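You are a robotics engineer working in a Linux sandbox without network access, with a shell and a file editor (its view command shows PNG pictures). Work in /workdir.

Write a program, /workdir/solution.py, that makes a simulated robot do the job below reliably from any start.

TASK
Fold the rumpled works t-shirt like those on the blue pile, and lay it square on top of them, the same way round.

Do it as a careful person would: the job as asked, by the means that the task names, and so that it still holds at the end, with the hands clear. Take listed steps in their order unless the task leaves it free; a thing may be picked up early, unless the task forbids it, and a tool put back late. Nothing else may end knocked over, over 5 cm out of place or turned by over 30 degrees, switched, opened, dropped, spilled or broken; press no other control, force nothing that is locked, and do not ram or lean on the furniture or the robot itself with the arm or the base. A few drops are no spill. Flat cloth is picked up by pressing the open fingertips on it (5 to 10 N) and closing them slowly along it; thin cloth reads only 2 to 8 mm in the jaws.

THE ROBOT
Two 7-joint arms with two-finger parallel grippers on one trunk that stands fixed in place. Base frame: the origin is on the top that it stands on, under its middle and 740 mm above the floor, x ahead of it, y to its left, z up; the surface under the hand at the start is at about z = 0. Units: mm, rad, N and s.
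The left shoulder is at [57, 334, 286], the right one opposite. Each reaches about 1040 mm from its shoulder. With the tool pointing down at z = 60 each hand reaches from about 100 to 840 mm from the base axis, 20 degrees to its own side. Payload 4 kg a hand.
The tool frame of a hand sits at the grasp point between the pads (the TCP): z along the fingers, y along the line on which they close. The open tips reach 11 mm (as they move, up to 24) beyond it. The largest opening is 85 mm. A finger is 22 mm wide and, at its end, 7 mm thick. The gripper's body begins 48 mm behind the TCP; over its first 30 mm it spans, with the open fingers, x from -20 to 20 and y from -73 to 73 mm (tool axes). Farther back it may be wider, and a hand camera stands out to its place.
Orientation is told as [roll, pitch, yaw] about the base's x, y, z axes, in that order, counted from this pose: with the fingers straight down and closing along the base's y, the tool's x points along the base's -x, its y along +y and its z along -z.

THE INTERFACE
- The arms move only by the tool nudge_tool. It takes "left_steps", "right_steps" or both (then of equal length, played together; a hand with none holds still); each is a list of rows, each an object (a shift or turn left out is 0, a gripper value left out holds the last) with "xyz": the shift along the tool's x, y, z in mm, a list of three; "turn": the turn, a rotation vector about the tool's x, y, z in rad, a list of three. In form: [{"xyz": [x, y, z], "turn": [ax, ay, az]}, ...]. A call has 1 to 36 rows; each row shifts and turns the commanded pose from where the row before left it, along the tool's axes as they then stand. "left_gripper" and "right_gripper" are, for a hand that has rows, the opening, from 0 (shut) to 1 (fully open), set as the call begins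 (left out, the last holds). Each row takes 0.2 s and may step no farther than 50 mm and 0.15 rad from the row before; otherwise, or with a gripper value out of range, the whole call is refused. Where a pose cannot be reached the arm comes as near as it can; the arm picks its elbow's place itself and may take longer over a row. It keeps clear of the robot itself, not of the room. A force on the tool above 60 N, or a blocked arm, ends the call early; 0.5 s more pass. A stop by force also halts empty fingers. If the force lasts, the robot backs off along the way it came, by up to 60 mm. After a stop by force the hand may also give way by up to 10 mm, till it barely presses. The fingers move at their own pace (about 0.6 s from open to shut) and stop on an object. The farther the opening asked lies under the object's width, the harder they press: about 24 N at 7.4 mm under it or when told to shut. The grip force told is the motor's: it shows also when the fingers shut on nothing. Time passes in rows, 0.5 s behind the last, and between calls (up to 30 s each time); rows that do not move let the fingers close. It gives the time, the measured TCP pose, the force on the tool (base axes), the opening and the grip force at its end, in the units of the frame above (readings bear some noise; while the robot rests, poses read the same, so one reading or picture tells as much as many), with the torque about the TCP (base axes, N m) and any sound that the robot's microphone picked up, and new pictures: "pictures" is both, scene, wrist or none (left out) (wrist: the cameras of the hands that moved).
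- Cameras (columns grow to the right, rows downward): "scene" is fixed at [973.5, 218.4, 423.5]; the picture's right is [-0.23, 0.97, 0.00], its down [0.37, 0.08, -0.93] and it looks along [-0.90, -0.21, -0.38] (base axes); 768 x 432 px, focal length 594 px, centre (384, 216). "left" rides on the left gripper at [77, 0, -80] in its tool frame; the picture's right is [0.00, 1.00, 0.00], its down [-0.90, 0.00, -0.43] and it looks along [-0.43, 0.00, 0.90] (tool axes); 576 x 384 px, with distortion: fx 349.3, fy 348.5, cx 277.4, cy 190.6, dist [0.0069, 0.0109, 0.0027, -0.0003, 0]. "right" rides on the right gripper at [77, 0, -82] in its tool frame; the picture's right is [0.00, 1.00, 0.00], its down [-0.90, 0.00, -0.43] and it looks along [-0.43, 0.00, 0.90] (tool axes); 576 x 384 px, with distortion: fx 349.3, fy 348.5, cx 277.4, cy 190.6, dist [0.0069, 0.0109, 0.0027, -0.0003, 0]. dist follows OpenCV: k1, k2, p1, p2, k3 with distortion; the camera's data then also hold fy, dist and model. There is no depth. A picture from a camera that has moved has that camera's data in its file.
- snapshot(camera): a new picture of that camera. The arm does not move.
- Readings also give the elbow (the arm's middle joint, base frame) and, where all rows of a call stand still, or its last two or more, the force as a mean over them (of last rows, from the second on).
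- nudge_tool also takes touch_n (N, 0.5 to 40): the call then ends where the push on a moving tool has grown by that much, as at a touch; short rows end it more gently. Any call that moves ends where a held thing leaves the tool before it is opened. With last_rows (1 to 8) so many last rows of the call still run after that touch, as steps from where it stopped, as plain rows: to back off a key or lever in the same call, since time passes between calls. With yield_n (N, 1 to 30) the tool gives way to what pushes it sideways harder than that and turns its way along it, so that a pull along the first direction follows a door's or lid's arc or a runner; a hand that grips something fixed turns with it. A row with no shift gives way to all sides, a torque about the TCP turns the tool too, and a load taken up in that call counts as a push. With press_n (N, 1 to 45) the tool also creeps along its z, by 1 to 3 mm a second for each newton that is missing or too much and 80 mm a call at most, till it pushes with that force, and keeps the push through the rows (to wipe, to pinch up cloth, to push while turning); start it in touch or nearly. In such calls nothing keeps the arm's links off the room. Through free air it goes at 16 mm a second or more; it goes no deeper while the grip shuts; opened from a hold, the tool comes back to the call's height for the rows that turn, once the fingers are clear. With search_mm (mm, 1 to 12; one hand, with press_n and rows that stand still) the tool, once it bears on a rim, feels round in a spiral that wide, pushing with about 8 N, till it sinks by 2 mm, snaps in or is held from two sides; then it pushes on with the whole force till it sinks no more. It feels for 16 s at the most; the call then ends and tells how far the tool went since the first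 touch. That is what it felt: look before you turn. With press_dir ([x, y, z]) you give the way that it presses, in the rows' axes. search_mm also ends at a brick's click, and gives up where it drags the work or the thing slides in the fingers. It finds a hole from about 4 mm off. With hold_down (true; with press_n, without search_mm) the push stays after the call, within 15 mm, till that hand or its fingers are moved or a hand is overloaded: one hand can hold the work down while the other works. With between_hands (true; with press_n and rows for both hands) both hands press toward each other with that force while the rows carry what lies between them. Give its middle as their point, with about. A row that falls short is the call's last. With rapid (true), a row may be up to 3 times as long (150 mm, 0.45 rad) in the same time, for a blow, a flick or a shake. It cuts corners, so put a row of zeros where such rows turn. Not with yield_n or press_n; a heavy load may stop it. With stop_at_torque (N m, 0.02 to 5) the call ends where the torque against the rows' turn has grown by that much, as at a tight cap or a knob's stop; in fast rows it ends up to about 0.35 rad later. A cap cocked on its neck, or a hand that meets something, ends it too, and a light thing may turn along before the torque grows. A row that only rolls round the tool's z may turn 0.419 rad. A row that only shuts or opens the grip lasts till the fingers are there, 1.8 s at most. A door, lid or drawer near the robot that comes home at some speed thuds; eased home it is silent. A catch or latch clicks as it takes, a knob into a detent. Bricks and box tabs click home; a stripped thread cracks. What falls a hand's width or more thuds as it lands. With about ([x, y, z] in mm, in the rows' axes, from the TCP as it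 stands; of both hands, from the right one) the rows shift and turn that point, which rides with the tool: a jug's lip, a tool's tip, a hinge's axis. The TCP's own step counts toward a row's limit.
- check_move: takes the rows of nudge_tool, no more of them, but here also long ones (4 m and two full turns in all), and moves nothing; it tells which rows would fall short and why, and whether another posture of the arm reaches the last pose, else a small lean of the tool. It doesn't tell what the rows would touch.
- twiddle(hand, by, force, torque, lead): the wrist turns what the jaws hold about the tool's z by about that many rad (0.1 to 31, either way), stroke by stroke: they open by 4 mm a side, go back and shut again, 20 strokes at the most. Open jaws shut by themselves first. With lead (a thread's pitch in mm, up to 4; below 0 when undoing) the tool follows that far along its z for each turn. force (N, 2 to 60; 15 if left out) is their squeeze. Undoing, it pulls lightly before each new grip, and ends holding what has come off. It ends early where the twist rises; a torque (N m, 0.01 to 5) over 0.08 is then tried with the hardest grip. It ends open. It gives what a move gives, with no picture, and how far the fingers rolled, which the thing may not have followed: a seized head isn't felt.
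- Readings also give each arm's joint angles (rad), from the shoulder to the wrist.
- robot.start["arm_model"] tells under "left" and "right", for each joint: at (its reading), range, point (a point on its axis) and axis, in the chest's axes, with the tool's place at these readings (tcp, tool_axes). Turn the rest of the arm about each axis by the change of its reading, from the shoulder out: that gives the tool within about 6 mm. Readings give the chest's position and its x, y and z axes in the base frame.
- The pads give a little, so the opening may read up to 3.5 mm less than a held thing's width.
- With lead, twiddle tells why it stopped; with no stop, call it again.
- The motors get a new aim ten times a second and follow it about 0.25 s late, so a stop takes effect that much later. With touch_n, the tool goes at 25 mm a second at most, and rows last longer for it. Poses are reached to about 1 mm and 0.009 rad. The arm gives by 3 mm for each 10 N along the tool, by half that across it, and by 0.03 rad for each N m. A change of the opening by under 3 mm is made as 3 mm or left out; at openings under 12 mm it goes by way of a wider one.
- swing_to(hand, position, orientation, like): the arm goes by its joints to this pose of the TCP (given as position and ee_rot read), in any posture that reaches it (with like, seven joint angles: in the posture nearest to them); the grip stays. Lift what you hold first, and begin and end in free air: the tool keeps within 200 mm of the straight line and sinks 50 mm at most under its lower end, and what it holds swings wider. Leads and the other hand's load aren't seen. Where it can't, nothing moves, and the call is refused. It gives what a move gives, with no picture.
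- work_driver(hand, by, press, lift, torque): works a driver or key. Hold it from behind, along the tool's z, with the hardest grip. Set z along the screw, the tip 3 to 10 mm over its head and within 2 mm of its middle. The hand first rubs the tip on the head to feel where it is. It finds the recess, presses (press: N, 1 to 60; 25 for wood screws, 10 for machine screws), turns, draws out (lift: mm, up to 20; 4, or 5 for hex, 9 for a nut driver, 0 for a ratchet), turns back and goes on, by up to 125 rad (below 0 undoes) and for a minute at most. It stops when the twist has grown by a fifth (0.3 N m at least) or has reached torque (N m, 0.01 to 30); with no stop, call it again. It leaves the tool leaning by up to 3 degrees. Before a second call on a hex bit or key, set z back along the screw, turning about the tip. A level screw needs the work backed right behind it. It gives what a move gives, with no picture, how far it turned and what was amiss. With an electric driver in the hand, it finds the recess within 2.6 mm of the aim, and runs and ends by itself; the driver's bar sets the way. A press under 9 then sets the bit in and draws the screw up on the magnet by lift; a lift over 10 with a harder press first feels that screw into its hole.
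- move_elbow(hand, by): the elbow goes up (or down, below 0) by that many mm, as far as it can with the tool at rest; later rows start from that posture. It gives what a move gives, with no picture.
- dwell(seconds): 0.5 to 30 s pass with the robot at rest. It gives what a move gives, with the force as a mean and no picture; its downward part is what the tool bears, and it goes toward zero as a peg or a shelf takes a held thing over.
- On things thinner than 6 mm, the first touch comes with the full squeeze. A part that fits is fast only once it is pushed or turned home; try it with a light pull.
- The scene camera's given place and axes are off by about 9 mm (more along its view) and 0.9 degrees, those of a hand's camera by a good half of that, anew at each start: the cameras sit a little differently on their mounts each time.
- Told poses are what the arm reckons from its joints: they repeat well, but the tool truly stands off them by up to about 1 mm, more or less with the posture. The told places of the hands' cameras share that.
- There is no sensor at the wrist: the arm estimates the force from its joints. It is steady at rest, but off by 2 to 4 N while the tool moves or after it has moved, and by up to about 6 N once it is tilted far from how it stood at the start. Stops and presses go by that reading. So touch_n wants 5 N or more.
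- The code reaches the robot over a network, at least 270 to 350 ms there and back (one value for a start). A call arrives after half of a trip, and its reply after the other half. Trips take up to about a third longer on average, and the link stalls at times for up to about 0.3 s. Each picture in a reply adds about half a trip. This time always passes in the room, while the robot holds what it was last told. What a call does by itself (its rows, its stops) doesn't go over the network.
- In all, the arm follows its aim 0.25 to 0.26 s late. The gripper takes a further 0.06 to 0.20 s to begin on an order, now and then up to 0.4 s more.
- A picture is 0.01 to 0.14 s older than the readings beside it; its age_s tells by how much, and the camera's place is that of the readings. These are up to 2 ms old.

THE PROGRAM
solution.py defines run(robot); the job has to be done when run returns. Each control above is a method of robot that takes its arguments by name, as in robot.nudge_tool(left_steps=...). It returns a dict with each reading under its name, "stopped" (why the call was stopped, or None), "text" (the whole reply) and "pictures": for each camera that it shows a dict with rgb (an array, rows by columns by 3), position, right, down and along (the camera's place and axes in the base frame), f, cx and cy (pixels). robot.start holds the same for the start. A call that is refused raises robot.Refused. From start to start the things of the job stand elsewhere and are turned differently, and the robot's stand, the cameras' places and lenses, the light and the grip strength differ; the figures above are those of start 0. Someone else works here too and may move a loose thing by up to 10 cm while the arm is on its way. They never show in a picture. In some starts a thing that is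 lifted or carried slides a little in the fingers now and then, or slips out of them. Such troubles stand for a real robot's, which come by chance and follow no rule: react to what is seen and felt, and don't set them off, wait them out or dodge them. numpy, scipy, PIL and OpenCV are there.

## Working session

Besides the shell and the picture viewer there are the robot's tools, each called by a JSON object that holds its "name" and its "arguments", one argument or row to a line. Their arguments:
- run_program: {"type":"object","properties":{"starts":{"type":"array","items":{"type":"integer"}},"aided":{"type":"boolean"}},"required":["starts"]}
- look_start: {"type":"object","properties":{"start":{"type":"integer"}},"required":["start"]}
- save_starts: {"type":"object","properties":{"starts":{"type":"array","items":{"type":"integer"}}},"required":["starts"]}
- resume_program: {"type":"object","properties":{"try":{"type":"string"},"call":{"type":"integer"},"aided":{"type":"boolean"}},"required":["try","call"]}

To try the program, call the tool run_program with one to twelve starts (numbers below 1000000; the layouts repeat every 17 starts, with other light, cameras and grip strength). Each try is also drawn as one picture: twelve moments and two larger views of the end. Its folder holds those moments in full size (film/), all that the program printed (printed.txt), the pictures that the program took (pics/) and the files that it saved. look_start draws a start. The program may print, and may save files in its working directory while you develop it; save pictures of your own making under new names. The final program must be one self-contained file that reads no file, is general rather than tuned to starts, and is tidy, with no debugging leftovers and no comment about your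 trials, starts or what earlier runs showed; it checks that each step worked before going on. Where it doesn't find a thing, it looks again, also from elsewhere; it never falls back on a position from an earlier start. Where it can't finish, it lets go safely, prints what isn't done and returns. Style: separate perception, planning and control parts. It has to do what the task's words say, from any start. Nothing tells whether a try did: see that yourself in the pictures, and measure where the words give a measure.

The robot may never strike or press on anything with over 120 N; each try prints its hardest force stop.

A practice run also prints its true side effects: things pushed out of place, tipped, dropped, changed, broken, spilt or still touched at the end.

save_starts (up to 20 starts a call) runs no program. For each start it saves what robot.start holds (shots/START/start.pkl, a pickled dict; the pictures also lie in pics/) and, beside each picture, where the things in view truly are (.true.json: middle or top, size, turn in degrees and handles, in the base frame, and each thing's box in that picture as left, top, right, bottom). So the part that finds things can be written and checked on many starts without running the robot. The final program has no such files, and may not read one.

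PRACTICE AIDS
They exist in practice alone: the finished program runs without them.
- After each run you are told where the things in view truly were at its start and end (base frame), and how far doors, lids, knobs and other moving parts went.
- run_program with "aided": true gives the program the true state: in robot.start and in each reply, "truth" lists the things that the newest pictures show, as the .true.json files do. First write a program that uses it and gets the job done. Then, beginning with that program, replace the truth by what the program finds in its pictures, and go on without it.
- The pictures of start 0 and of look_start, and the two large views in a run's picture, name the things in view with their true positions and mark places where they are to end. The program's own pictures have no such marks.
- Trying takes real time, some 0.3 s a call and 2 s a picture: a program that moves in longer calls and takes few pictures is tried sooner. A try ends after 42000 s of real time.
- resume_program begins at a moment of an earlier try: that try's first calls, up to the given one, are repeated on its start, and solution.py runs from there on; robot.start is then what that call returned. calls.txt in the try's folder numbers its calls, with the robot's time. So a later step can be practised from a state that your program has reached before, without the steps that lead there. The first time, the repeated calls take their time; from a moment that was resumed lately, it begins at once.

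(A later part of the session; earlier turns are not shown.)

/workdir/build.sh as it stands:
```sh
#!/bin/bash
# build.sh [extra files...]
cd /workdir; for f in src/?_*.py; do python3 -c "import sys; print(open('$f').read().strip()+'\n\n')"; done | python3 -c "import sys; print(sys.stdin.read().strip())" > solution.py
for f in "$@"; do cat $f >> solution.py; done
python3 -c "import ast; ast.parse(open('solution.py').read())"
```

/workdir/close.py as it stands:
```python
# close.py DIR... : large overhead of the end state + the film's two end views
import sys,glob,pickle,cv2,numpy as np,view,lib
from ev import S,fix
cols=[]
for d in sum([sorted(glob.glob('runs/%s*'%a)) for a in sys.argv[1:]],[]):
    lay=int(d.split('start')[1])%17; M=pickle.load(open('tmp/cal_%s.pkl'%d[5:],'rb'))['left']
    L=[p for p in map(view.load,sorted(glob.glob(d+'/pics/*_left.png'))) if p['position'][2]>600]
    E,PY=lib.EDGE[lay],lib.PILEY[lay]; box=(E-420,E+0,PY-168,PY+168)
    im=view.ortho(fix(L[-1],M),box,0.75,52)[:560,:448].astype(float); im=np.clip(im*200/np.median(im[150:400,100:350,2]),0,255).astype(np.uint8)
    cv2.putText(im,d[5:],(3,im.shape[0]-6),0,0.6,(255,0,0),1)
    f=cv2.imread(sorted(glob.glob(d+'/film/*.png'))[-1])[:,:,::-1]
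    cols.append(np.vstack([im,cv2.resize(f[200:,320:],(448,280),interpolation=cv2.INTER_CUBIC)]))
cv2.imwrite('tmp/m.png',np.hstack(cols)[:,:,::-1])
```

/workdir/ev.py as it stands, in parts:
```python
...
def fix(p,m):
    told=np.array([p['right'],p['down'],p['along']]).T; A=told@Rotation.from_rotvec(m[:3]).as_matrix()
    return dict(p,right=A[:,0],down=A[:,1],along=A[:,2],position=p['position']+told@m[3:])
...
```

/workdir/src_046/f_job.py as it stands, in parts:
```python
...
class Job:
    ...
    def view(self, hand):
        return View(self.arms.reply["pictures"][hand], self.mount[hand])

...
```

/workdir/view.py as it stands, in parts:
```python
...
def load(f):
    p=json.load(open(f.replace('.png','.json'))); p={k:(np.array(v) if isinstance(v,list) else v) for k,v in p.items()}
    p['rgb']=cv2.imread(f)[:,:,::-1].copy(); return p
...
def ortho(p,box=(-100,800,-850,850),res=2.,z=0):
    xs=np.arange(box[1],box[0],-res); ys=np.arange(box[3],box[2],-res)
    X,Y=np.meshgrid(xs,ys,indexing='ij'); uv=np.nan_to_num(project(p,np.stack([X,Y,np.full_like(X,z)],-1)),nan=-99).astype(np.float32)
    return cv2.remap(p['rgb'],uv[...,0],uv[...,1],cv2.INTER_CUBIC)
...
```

View /workdir/tmp/m.png

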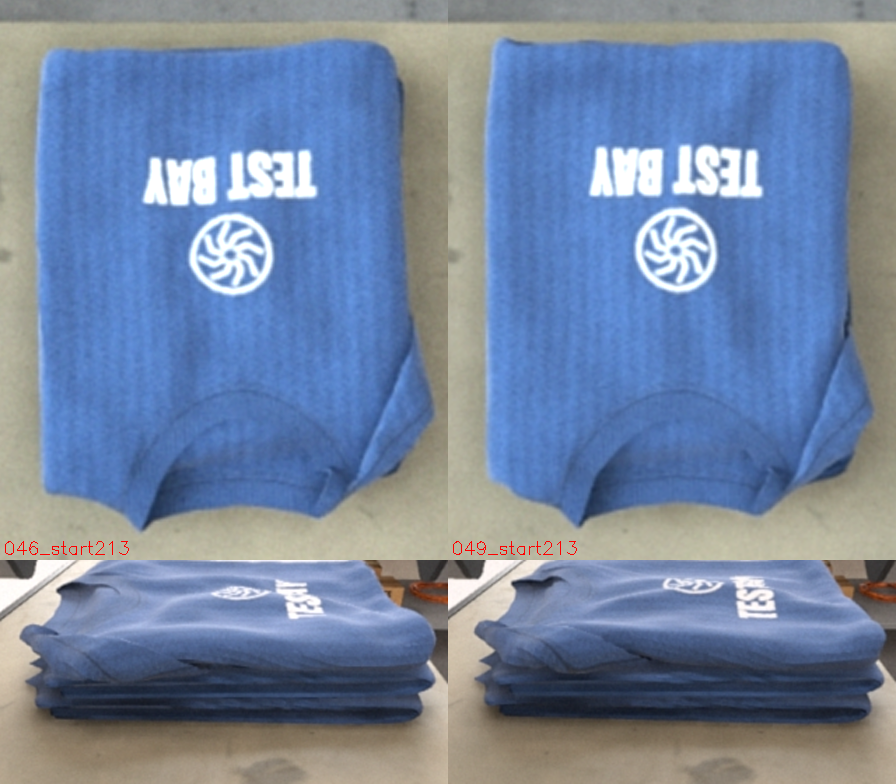

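```bash
cd /workdir && ./build.sh && grep -c "development only" solution.py; cat replay.py | head -50; timeout 500 python3 replay.py 2>&1 | tail -8; python3 -m pyflakes solution.py 2>&1 | head; awk 'length>120' solution.py | wc -l; cp solution.py solution_050.py
```

```text
0
# stand-in robot: exact moves, pictures replayed from an earlier try
import sys,glob,numpy as np,view,traceback
from scipy.spatial.transform import Rotation as R
import solution as S
class Refused(Exception): pass
class Fake:
    Refused=Refused
    def __init__(s,d,lose=None,force=None,order=None):
        s.P={h:[view.load(f) for f in sorted(glob.glob(d+'/pics/*_%s.png'%h))] for h in S.HANDS}
        s.P['right'][-1]=dict(s.P['right'][-3],rgb=np.full_like(s.P['right'][0]['rgb'],128)); s.P['left'][-1]=s.P['left'][-3]
        if order: order(s.P)
        s.p={h:np.array([450.,280*S.SIDE[h],290]) for h in S.HANDS}; s.R={h:S.FINGERS_DOWN for h in S.HANDS}; s.w=dict(left=85,right=85); s.n=0; s.lose=lose; s.force=force
        s.start=s.reply(S.HANDS)
    def reply(s,pics=(),stopped=None):
        r={'stopped':stopped,'text':'','pictures':{h:(s.P[h].pop(0) if len(s.P[h])>1 else s.P[h][0]) for h in pics}}
        for h in S.HANDS: r.update({h+'_position':s.p[h].copy(),h+'_ee_rot':(s.R[h]*S.FINGERS_DOWN.inv()).as_euler('xyz'),h+'_grip_width':s.w[h]})
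        return r
    def note(s,rows):
        s.n+=1; who=[f.name for f in traceback.extract_stack() if f.name in vars(S.Job) or f.name in vars(S.Arms)]
        if V and V[0]<=s.n<=V[1]: print(s.n,'.'.join(who[1:-1]),rows,*[(np.round(s.p[h]).astype(int).tolist(),round(s.w[h])) for h in S.HANDS])
    def swing_to(s,hand,position,orientation,like):
        s.p[hand]=np.array(position); s.R[hand]=R.from_euler('xyz',orientation)*S.FINGERS_DOWN; s.note(0); return s.reply()
    def nudge_tool(s,pictures=None,**k):
        hs=[h for h in S.HANDS if h+'_steps' in k]; assert len({len(k[h+'_steps']) for h in hs})==1; cut=s.n+1 in (s.lose,s.force)
        for h in hs:
            rows=k[h+'_steps']; assert 1<=len(rows)<=36
            for r in rows[:len(rows)//2 if cut else None]:
                assert np.linalg.norm(r['xyz'])<=50 and np.linalg.norm(r['turn'])<=0.15
                s.p[h]=s.p[h]+s.R[h].apply(r['xyz']); s.R[h]=s.R[h]*R.from_rotvec(r['turn'])
            if h+'_gripper' in k: s.w[h]=max(7,85*k[h+'_gripper'])
        if s.n+1==s.lose: s.w['right']=0
        s.note(len(rows)); return s.reply(hs if pictures else (),'force' if s.n==s.force else 'lost' if cut else None)
d='runs/037_start20'
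V=(59,99); S.run(Fake(d))
print('--- loss in the hoist'); V=(31,38); S.run(Fake(d,lose=32))
print('--- force stop in the drape'); V=(58,99); S.run(Fake(d,force=59))
Not done: the shirt is not neatly folded on the pile; the corners of the hem do not show.
--- force stop in the drape
58 lay_on_pile.lay.carry.move.play 14 ([604, 332, 536], 7) ([367, 297, 530], 7)
59 lay_on_pile.lay.carry.move.play 9 ([609, 419, 446], 7) ([368, 387, 436], 7)
Not done: the shirt is not neatly folded on the pile; an arm was held up while it laid the shirt down.
60 carry.move.play 10 ([609, 419, 117], 7) ([368, 387, 107], 7)
61 release.play 7 ([612, 418, 208], 30) ([368, 392, 202], 30)
62 move.play 1 ([612, 418, 238], 85) ([368, 392, 232], 85)
python3.13: No module named pyflakes
0
```

{"name": "run_program", "arguments": {
  "starts": [316,317,320,321,322,318,319,306,307,312,315,309],
  "aided": false
}}

```text
start 316: the program ran to its end; ended at 249 s after 82 calls; force stops 0; side effects: none; picture: runs/050_start316/film.png
truly, at the start (base frame, mm): works t-shirt middle [426.0, 56.0, 12.0], its own corners (two of the hem, then the upper outer ends) [[377.0, 271.0, 2.0], [346.0, -226.0, 2.0], [475.0, 39.0, 34.0], [575.0, 49.0, 28.0]], the middle of its top edge [240.0, 155.0, 2.0], 36% lying open; folded works t-shirt middle [477.0, 524.0, 29.0], turned 91.0 degrees; folded works t-shirt middle [459.0, 519.0, 9.0], turned 89.0 degrees
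truly, at the end (base frame, mm): works t-shirt middle [494.0, 528.0, 50.0], its own corners (two of the hem, then the upper outer ends) [[350.0, 519.0, 41.0], [362.0, 567.0, 41.0], [459.0, 480.0, 40.0], [463.0, 572.0, 46.0]], the middle of its top edge [304.0, 522.0, 41.0], 28% lying open
Done: the shirt lies folded on the pile.

start 317: the program ran to its end; ended at 240 s after 82 calls; force stops 0; side effects: none; picture: runs/050_start317/film.png
truly, at the start (base frame, mm): works t-shirt middle [353.0, -70.0, 12.0], its own corners (two of the hem, then the upper outer ends) [[312.0, 146.0, 2.0], [261.0, -349.0, 2.0], [400.0, -89.0, 34.0], [500.0, -84.0, 28.0]], the middle of its top edge [170.0, 36.0, 2.0], 37% lying open; folded works t-shirt middle [377.0, 374.0, 29.0], turned 91.0 degrees; folded works t-shirt middle [359.0, 369.0, 9.0], turned 89.0 degrees
truly, at the end (base frame, mm): works t-shirt middle [390.0, 378.0, 50.0], its own corners (two of the hem, then the upper outer ends) [[274.0, 397.0, 41.0], [235.0, 443.0, 41.0], [351.0, 327.0, 40.0], [335.0, 434.0, 44.0]], the middle of its top edge [205.0, 373.0, 41.0], 28% lying open
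Done: the shirt lies folded on the pile.

start 320: the program ran to its end; ended at 239 s after 82 calls; force stops 0; side effects: none; picture: runs/050_start320/film.png
truly, at the start (base frame, mm): works t-shirt middle [399.0, -7.0, 12.0], its own corners (two of the hem, then the upper outer ends) [[361.0, 210.0, 2.0], [304.0, -284.0, 2.0], [446.0, -27.0, 34.0], [547.0, -23.0, 28.0]], the middle of its top edge [218.0, 102.0, 2.0], 37% lying open; folded works t-shirt middle [426.0, 474.0, 29.0], turned 91.0 degrees; folded works t-shirt middle [409.0, 469.0, 9.0], turned 89.0 degrees
truly, at the end (base frame, mm): works t-shirt middle [447.0, 472.0, 50.0], its own corners (two of the hem, then the upper outer ends) [[313.0, 477.0, 47.0], [304.0, 527.0, 41.0], [411.0, 426.0, 40.0], [394.0, 508.0, 52.0]], the middle of its top edge [264.0, 474.0, 41.0], 27% lying open
Done: the shirt lies folded on the pile.

start 321: the program ran to its end; ended at 228 s after 79 calls; force stops 0; side effects: none; picture: runs/050_start321/film.png
truly, at the start (base frame, mm): works t-shirt middle [359.0, -67.0, 12.0], its own corners (two of the hem, then the upper outer ends) [[323.0, 150.0, 2.0], [262.0, -344.0, 2.0], [407.0, -87.0, 34.0], [507.0, -84.0, 28.0]], the middle of its top edge [179.0, 43.0, 2.0], 37% lying open; folded works t-shirt middle [377.0, 374.0, 29.0], turned 91.0 degrees; folded works t-shirt middle [359.0, 369.0, 9.0], turned 89.0 degrees
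truly, at the end (base frame, mm): works t-shirt middle [394.0, 368.0, 50.0], its own corners (two of the hem, then the upper outer ends) [[253.0, 366.0, 41.0], [236.0, 417.0, 41.0], [342.0, 320.0, 40.0], [386.0, 404.0, 44.0]], the middle of its top edge [207.0, 365.0, 41.0], 28% lying open
Done: the shirt lies folded on the pile.

start 322: the program ran to its end; ended at 235 s after 82 calls; force stops 0; side effects: none; picture: runs/050_start322/film.png
truly, at the start (base frame, mm): works t-shirt middle [415.0, -66.0, 12.0], its own corners (two of the hem, then the upper outer ends) [[385.0, 152.0, 2.0], [311.0, -340.0, 2.0], [462.0, -88.0, 34.0], [562.0, -87.0, 28.0]], the middle of its top edge [238.0, 49.0, 2.0], 37% lying open; folded works t-shirt middle [427.0, 424.0, 29.0], turned 91.0 degrees; folded works t-shirt middle [409.0, 419.0, 9.0], turned 89.0 degrees
truly, at the end (base frame, mm): works t-shirt middle [441.0, 417.0, 50.0], its own corners (two of the hem, then the upper outer ends) [[316.0, 410.0, 40.0], [290.0, 481.0, 41.0], [369.0, 373.0, 40.0], [440.0, 447.0, 44.0]], the middle of its top edge [247.0, 410.0, 41.0], 29% lying open
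Done: the shirt lies folded on the pile.

start 318: the program ran to its end; ended at 232 s after 79 calls; force stops 0; side effects: none; picture: runs/050_start318/film.png
truly, at the start (base frame, mm): works t-shirt middle [347.0, 38.0, 12.0], its own corners (two of the hem, then the upper outer ends) [[217.0, 216.0, 2.0], [383.0, -253.0, 2.0], [398.0, 41.0, 34.0], [486.0, 89.0, 28.0]], the middle of its top edge [137.0, 56.0, 2.0], 37% lying open; folded works t-shirt middle [427.0, 474.0, 29.0], turned 91.0 degrees; folded works t-shirt middle [409.0, 469.0, 9.0], turned 89.0 degrees
truly, at the end (base frame, mm): works t-shirt middle [440.0, 478.0, 50.0], its own corners (two of the hem, then the upper outer ends) [[314.0, 499.0, 41.0], [286.0, 522.0, 41.0], [407.0, 439.0, 40.0], [395.0, 517.0, 54.0]], the middle of its top edge [249.0, 481.0, 41.0], 28% lying open
Done: the shirt lies folded on the pile.

start 319: the program ran to its end; ended at 233 s after 79 calls; force stops 0; side effects: none; picture: runs/050_start319/film.png
truly, at the start (base frame, mm): works t-shirt middle [370.0, 29.0, 12.0], its own corners (two of the hem, then the upper outer ends) [[242.0, 209.0, 2.0], [405.0, -261.0, 2.0], [421.0, 32.0, 34.0], [510.0, 79.0, 28.0]], the middle of its top edge [160.0, 49.0, 2.0], 37% lying open; folded works t-shirt middle [426.0, 474.0, 29.0], turned 91.0 degrees; folded works t-shirt middle [409.0, 469.0, 9.0], turned 89.0 degrees
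truly, at the end (base frame, mm): works t-shirt middle [445.0, 473.0, 51.0], its own corners (two of the hem, then the upper outer ends) [[305.0, 472.0, 41.0], [308.0, 517.0, 41.0], [418.0, 423.0, 40.0], [381.0, 490.0, 49.0]], the middle of its top edge [258.0, 472.0, 41.0], 28% lying open
Done: the shirt lies folded on the pile.

start 306: the program ran to its end; ended at 240 s after 85 calls; force stops 0; side effects: none; picture: runs/050_start306/film.png
truly, at the start (base frame, mm): works t-shirt middle [460.0, 43.0, 12.0], its own corners (two of the hem, then the upper outer ends) [[426.0, 261.0, 2.0], [362.0, -232.0, 2.0], [508.0, 23.0, 34.0], [608.0, 26.0, 28.0]], the middle of its top edge [281.0, 155.0, 2.0], 37% lying open; folded works t-shirt middle [477.0, 524.0, 29.0], turned 91.0 degrees; folded works t-shirt middle [459.0, 519.0, 9.0], turned 89.0 degrees
truly, at the end (base frame, mm): works t-shirt middle [491.0, 522.0, 51.0], its own corners (two of the hem, then the upper outer ends) [[358.0, 532.0, 41.0], [343.0, 567.0, 41.0], [453.0, 465.0, 40.0], [442.0, 569.0, 47.0]], the middle of its top edge [303.0, 516.0, 41.0], 27% lying open
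Done: the shirt lies folded on the pile.

start 307: the program ran to its end; ended at 235 s after 82 calls; force stops 0; side effects: none; picture: runs/050_start307/film.png
truly, at the start (base frame, mm): works t-shirt middle [313.0, 13.0, 12.0], its own corners (two of the hem, then the upper outer ends) [[217.0, 211.0, 2.0], [298.0, -279.0, 2.0], [364.0, 7.0, 34.0], [459.0, 39.0, 28.0]], the middle of its top edge [109.0, 68.0, 2.0], 37% lying open; folded works t-shirt middle [376.0, 474.0, 29.0], turned 91.0 degrees; folded works t-shirt middle [359.0, 469.0, 9.0], turned 89.0 degrees
truly, at the end (base frame, mm): works t-shirt middle [399.0, 464.0, 50.0], its own corners (two of the hem, then the upper outer ends) [[259.0, 459.0, 41.0], [257.0, 511.0, 41.0], [369.0, 432.0, 40.0], [398.0, 469.0, 44.0]], the middle of its top edge [202.0, 476.0, 41.0], 29% lying open
Done: the shirt lies folded on the pile.

start 312: the program ran to its end; ended at 233 s after 79 calls; force stops 0; side effects: none; picture: runs/050_start312/film.png
truly, at the start (base frame, mm): works t-shirt middle [427.0, -88.0, 12.0], its own corners (two of the hem, then the upper outer ends) [[368.0, 124.0, 2.0], [360.0, -373.0, 2.0], [477.0, -103.0, 34.0], [576.0, -89.0, 28.0]], the middle of its top edge [237.0, 3.0, 2.0], 37% lying open; folded works t-shirt middle [477.0, 374.0, 29.0], turned 91.0 degrees; folded works t-shirt middle [459.0, 369.0, 9.0], turned 89.0 degrees
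truly, at the end (base frame, mm): works t-shirt middle [493.0, 373.0, 51.0], its own corners (two of the hem, then the upper outer ends) [[363.0, 374.0, 41.0], [341.0, 431.0, 41.0], [432.0, 339.0, 40.0], [484.0, 399.0, 44.0]], the middle of its top edge [309.0, 370.0, 41.0], 27% lying open
Done: the shirt lies folded on the pile.

start 315: the program ran to its end; ended at 244 s after 82 calls; force stops 0; side effects: none; picture: runs/050_start315/film.png
truly, at the start (base frame, mm): works t-shirt middle [366.0, 43.0, 12.0], its own corners (two of the hem, then the upper outer ends) [[263.0, 238.0, 2.0], [362.0, -250.0, 2.0], [418.0, 39.0, 34.0], [512.0, 74.0, 28.0]], the middle of its top edge [161.0, 91.0, 2.0], 37% lying open; folded works t-shirt middle [377.0, 524.0, 29.0], turned 91.0 degrees; folded works t-shirt middle [359.0, 519.0, 9.0], turned 89.0 degrees
truly, at the end (base frame, mm): works t-shirt middle [395.0, 527.0, 50.0], its own corners (two of the hem, then the upper outer ends) [[257.0, 526.0, 41.0], [250.0, 586.0, 41.0], [375.0, 485.0, 40.0], [341.0, 577.0, 44.0]], the middle of its top edge [205.0, 535.0, 41.0], 28% lying open
Done: the shirt lies folded on the pile.

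start 309: the program ran to its end; ended at 253 s after 91 calls; force stops 0; side effects: none; picture: runs/050_start309/film.png
truly, at the start (base frame, mm): works t-shirt middle [476.0, -84.0, 12.0], its own corners (two of the hem, then the upper outer ends) [[431.0, 132.0, 2.0], [390.0, -364.0, 2.0], [524.0, -102.0, 34.0], [624.0, -95.0, 28.0]], the middle of its top edge [292.0, 20.0, 2.0], 37% lying open; folded works t-shirt middle [476.0, 374.0, 29.0], turned 91.0 degrees; folded works t-shirt middle [459.0, 369.0, 9.0], turned 89.0 degrees
truly, at the end (base frame, mm): works t-shirt middle [495.0, 374.0, 50.0], its own corners (two of the hem, then the upper outer ends) [[379.0, 401.0, 42.0], [341.0, 431.0, 41.0], [460.0, 308.0, 40.0], [430.0, 388.0, 44.0]], the middle of its top edge [306.0, 368.0, 41.0], 27% lying open
Done: the shirt lies folded on the pile.
```

```bash
cd /workdir && timeout 560 python3 ev.py 050 2>&1 | tail -40; python3 t_bulge.py 050; cat shots/9/pics/*scene.true.json 2>/dev/null | head -c 2500
```

```text
050_start306 z33 | open L367 240..251 | turned L370 109..120 || L-1(+0) R-5(+0) far-5(+0) collar+6 logo[-4 -3] []
050_start307 z30 | open L368 220..234 | turned L369 116..139 || L-1(+0) R+2(+7) far+0(+10) collar+7 logo[0 0] []
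050_start309 z30 | open L371 257..266 | turned L369 109..116 || L-2(+0) R-6(-3) far+1(+8) collar+6 logo[-5 -4] []
050_start312 z27 | open L363 232..252 | turned L366 107..115 || L+5(+12) R-6(-2) far-3(+1) collar+2 logo[-4 10] []
050_start315 z27 | open L365 230..248 | turned L364 110..120 || L+3(+11) R-6(-2) far-2(+12) collar+7 logo[-2 -3] []
050_start316 z30 | open L360 233..263 | turned L364 112..118 || L+4(+6) R-6(-1) far-4(+8) collar+6 logo[-8  3] []
050_start317 z30 | open L368 257..312 | turned L371 109..120 || L+2(+4) R-7(-4) far+0(+1) collar+7 logo[-5 -4] []
050_start318 z30 | open L361 233..248 | turned L363 109..115 || L+3(+6) R-7(-3) far-6(-1) collar+9 logo[-9  1] []
050_start319 z30 | open L364 237..253 | turned L367 111..120 || L+0(+2) R-7(-4) far-1(+10) collar+1 logo[ 0 -8] []
050_start320 z30 | open L363 242..280 | turned L369 110..118 || L+3(+5) R-4(+2) far-3(+11) collar+3 logo[ 1 -5] []
050_start321 z30 | open L360 233..257 | turned L364 109..126 || L-1(+1) R-1(+2) far-2(+2) collar+2 logo[-2  0] []
050_start322 z30 | open L368 231..265 | turned L370 114..127 || L+3(+4) R+2(+8) far-5(+5) collar+13 logo[-10   1] []
050_start306  104 110 109 111 112 113 116 119 115  |  -5  -5  -4  -6  -6  -5  -4  +0  +0  |  +0  +0  -3
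050_start307  114 118 116 116 118 120 121 129 125  |  -3  +0  +0  +1  +0  +3  +4  +5  +2  |  -2  +0  -2
050_start309  101 106 109 110 111 113 113 114 109  |  -5  -3  -5  -4  -6  -6  -7  -6  -3  |  -2  -3  -2
050_start312  110 110 107 110 112 113 113 113 110  |  -5  -4  -4  -5  -5  -6  -8  -7  -2  | +12  +6  -4
050_start315  103 106 110 112 115 115 120 119 118  |  -5  -5  -6  -6  -8  -7  -7  -4  -3  |  +9  +6  -3
050_start316  101 107 110 114 115 115 116 118 113  |  -3  -3  -3  -4  -6  -6  -7  -6  -1  |  +1  +6  +2
050_start317  108 109 108 109 110 111 115 118 117  |  -5  -5  -4  -6  -8  -7  -8  -7  -4  |  +3  +3  -3
050_start318  107 109 110 110 109 110 113 115 114  |  -6  -6  -5  -7  -7  -6  -9  -6  -5  |  +4  +2  -1
050_start319  105 107 109 111 114 116 118 119 117  |  -5  -5  -5  -7  -8  -8  -7  -4  -5  |  +1  +0  -2
050_start320  101 107 110 110 110 112 115 118 116  |  -4  -3  -5  -5  -8  -8  -5  +0  +2  |  +3  +4  -4
050_start321  107 109 109 111 112 116 122 125 123  |  -4  +0  +0  -2  -1  -1  -2  +0  -1  |  -2  +0  -4
050_start322  109 110 114 115 119 122 125 126 119  |  -4  +0  +0  +0  +0  +3  +6  +5  +2  |  +4  +2  -2
{"time_s": 0.0, "things": [{"name": "works t-shirt", "centre": [366.0, 43.0, 12.0], "corners": [[519.0, -195.0, 4.0], [511.0, 258.0, 1.0], [133.0, 100.0, 5.0], [362.0, -250.0, 2.0]], "top_z": 49.0, "own_corners": [[263.0, 238.0, 2.0], [362.0, -250.0, 2.0], [418.0, 39.0, 34.0], [512.0, 74.0, 28.0]], "lies_open": 0.37, "neck": [161.0, 91.0, 2.0], "box": [0, 263, 453, 432]}, {"name": "folded works t-shirt", "centre": [376.0, 524.0, 29.0], "size": [286.0, 372.0, 20.0], "yaw": 91.0, "tilt": 0, "foot_top_z": [20.0, 39.0], "box": [503, 282, 768, 432]}, {"name": "folded works t-shirt", "centre": [359.0, 519.0, 9.0], "size": [286.0, 372.0, 20.0], "yaw": 89.0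, "tilt": 0, "foot_top_z": [-4.0, 22.0], "box": [499, 297, 768, 432]}]}
```

View /workdir/tmp/m.png

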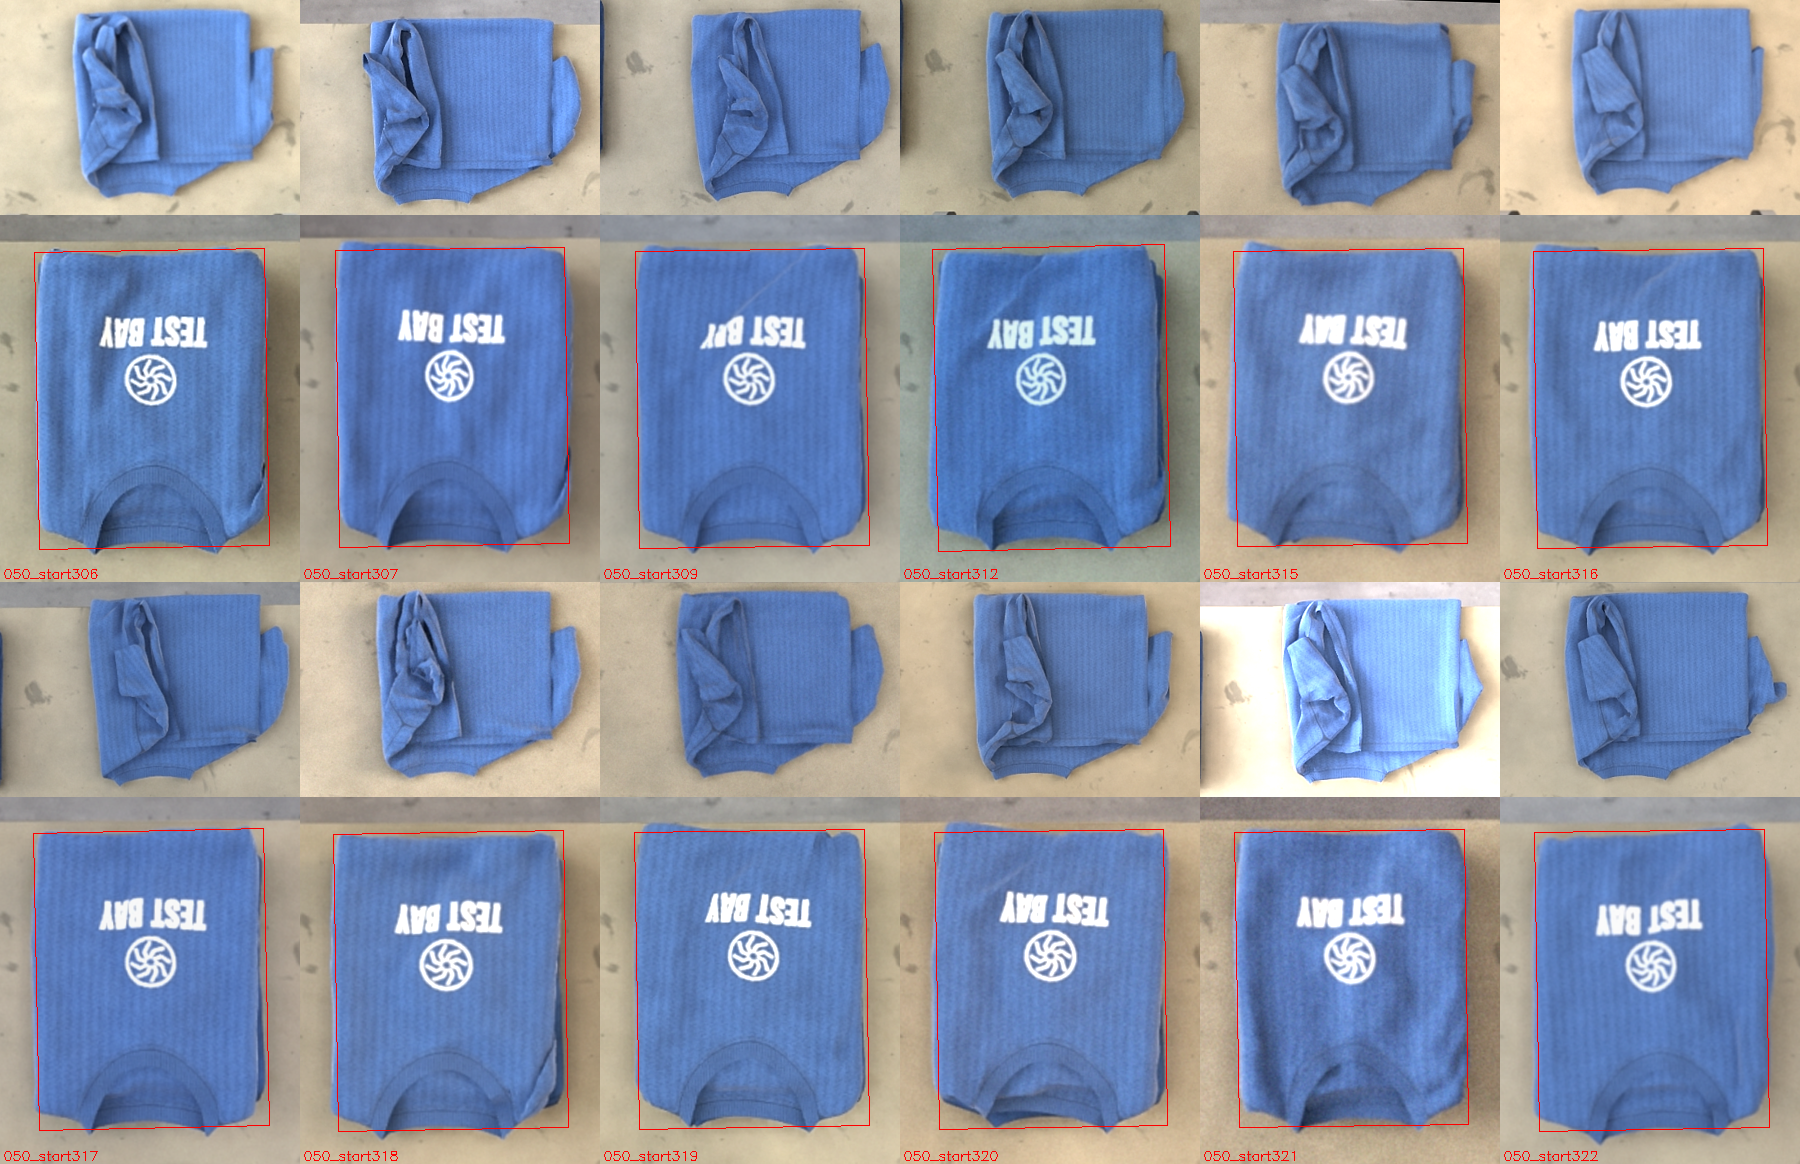

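```bash
cd /workdir && python3 close.py 050_start320 050_start319 050_start309 050_start312 && cp tmp/m.png tmp/c.png; cat t_col.py | head -30
```

```text
import ev,sys,glob,pickle,cv2,numpy as np,view
S=ev.S
def patch(V,z,pile,mid,al=(-30,130),lat=140):
    rgb=V.overhead(z)[0]; A,C=np.meshgrid(np.arange(al[0],al[1],2.),np.arange(-lat,lat+1,2.),indexing='ij')
    X=np.stack([A+pile.collar,C+mid],-1)@pile.axes; c=((X-S.MAP[0,0])/2).astype(np.float32)
    return cv2.remap(rgb,c[...,1],c[...,0],cv2.INTER_LINEAR)
ims=[]
for d in sum([sorted(glob.glob('runs/%s*'%a)) for a in sys.argv[1:]],[]):
    M=pickle.load(open('tmp/cal_%s.pkl'%d[5:],'rb'))['left']
    L=[p for p in map(view.load,sorted(glob.glob(d+'/pics/*_left.png'))) if p['position'][2]>600]
    V0=S.View(L[2],M); pile=S.Panel(S.find_pile(V0,30.),30.); mid=(pile.left+pile.right)/2
    a=patch(V0,30.,pile,mid); b=patch(S.View(L[-1],M),48.,pile,mid)
    n=lambda im:np.clip((im[...,2]/np.median(im[60:,40:100,2])-0.45)*330,0,255).astype(np.uint8)
    im=cv2.resize(np.vstack([n(a)[::-1,::-1],n(b)[::-1,::-1]]),None,fx=2,fy=2); cv2.putText(im,d[5:],(2,12),0,0.4,255,1); ims.append(im)
while len(ims)%6: ims.append(ims[0]*0)
cv2.imwrite('tmp/m.png',np.vstack([np.hstack(ims[i:i+6]) for i in range(0,len(ims),6)]))
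```

View /workdir/tmp/c.png

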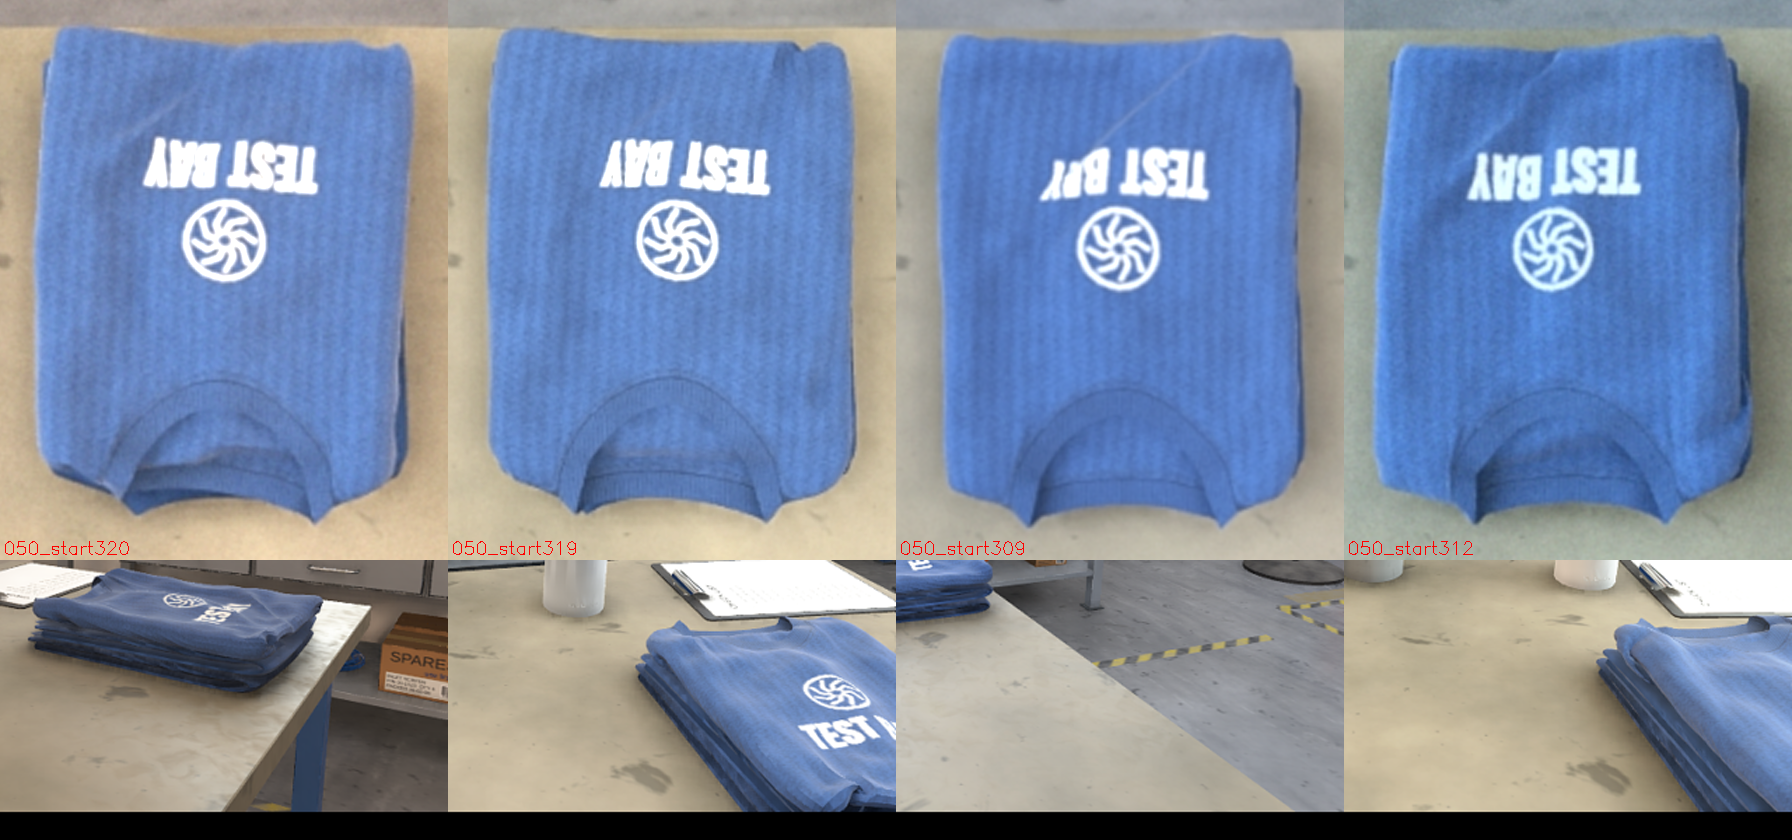

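```bash
cd /workdir && cat > t_pat.py <<'EOF'
# before / after patting, contrast raised
import sys,glob,pickle,cv2,numpy as np,view,lib
from ev import S,fix
cols=[]
for d in sum([sorted(glob.glob('runs/%s*'%a)) for a in sys.argv[1:]],[]):
    lay=int(d.split('start')[1])%17; M=pickle.load(open('tmp/cal_%s.pkl'%d[5:],'rb'))['left']
    L=[p for p in map(view.load,sorted(glob.glob(d+'/pics/*_left.png'))) if p['position'][2]>600]
    E,PY=lib.EDGE[lay],lib.PILEY[lay]; box=(E-410,E-10,PY-160,PY+160); two=[]
    for p in L[-2:]:
        im=view.ortho(fix(p,M),box,1.08,52)[:370,:296,2].astype(float); im=np.clip((im/np.median(im[100:300,60:240])-0.6)*330,0,255).astype(np.uint8); two.append(im)
    im=np.vstack(two); cv2.putText(im,d[5:],(3,14),0,0.5,0,1); cols.append(im)
while len(cols)%6: cols.append(cols[0]*0)
cv2.imwrite('tmp/m.png',np.vstack([np.hstack(cols[i:i+6]) for i in range(0,len(cols),6)]))
EOF
python3 t_pat.py 050_start309 046_start215 050_start312 050_start320 050_start306 050_start321
```

```text
(no output)
```

View /workdir/tmp/m.png

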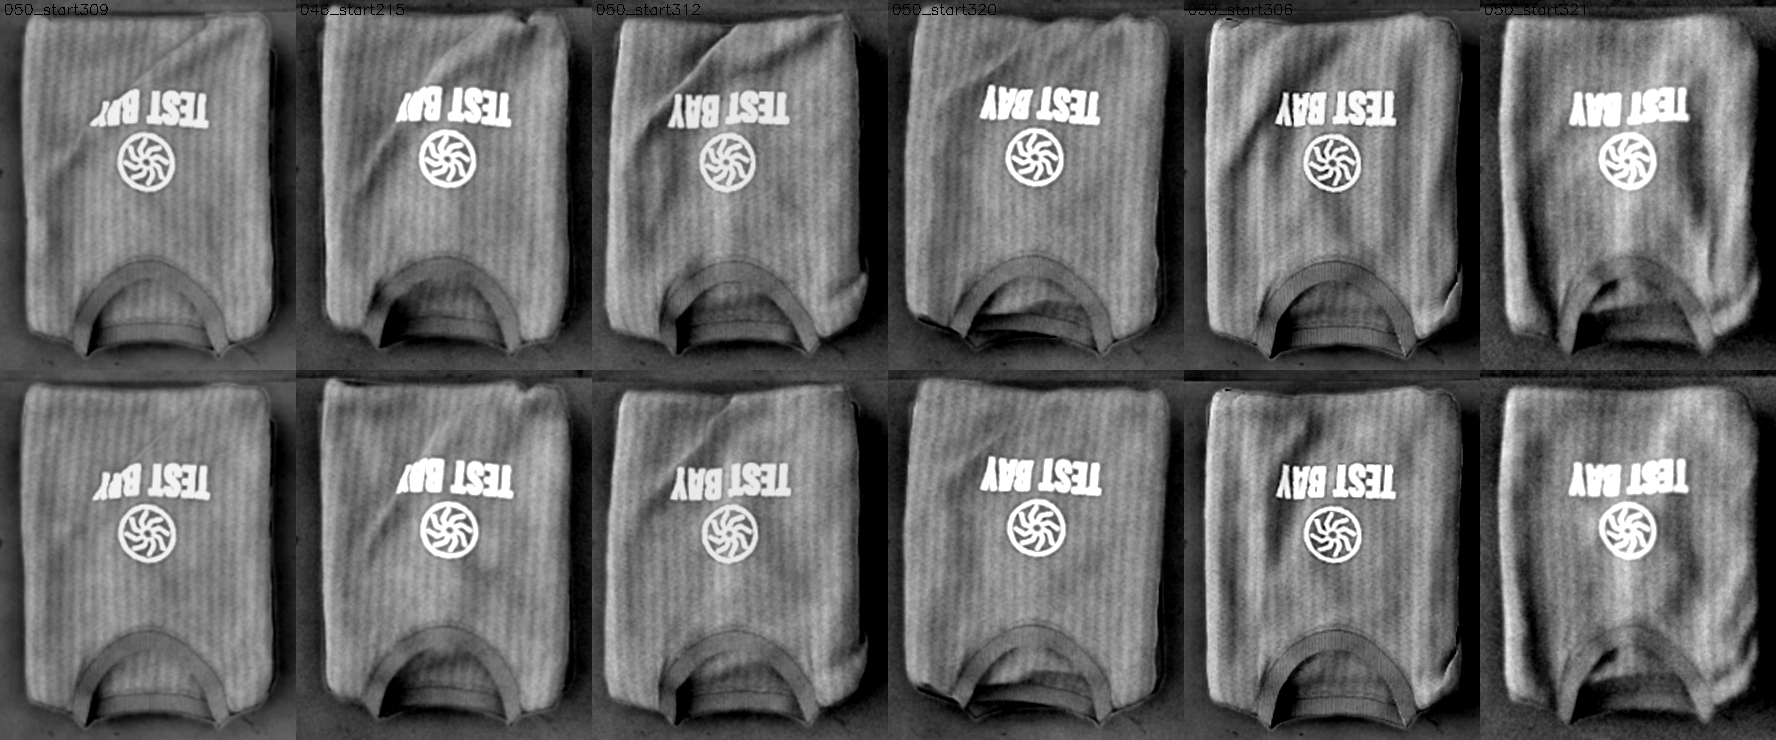

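```bash
cd /workdir && cat > t_wr.py <<'EOF'
# faces as laid (before any patting), contrast raised
import sys,glob,pickle,cv2,numpy as np,view,lib
from ev import S,fix
cols=[]
for d in sum([sorted(glob.glob('runs/%s*'%a)) for a in sys.argv[1:]],[]):
    lay=int(d.split('start')[1])%17; M=pickle.load(open('tmp/cal_%s.pkl'%d[5:],'rb'))['left']
    L=[p for p in map(view.load,sorted(glob.glob(d+'/pics/*_left.png'))) if p['position'][2]>600]
    E,PY=lib.EDGE[lay],lib.PILEY[lay]; box=(E-410,E-10,PY-160,PY+160)
    p=L[-1] if d[5:8]<='040' else L[-2]
    im=view.ortho(fix(p,M),box,1.6,52)[:250,:200,2].astype(float); im=np.clip((im/np.median(im[70:200,40:160])-0.65)*380,0,255).astype(np.uint8)
    cv2.putText(im,d[5:].replace('_start','/')+' y%d'%PY,(3,246),0,0.45,255,1); cols.append(im)
N=9
while len(cols)%N: cols.append(cols[0]*0)
cv2.imwrite('tmp/m.png',np.vstack([np.hstack(cols[i:i+N]) for i in range(0,len(cols),N)]))
EOF
python3 t_wr.py 040 046 050 039_start102 039_start104 039_start119 039_start121 2>&1 | tail -3
```

```text
(no output)
```

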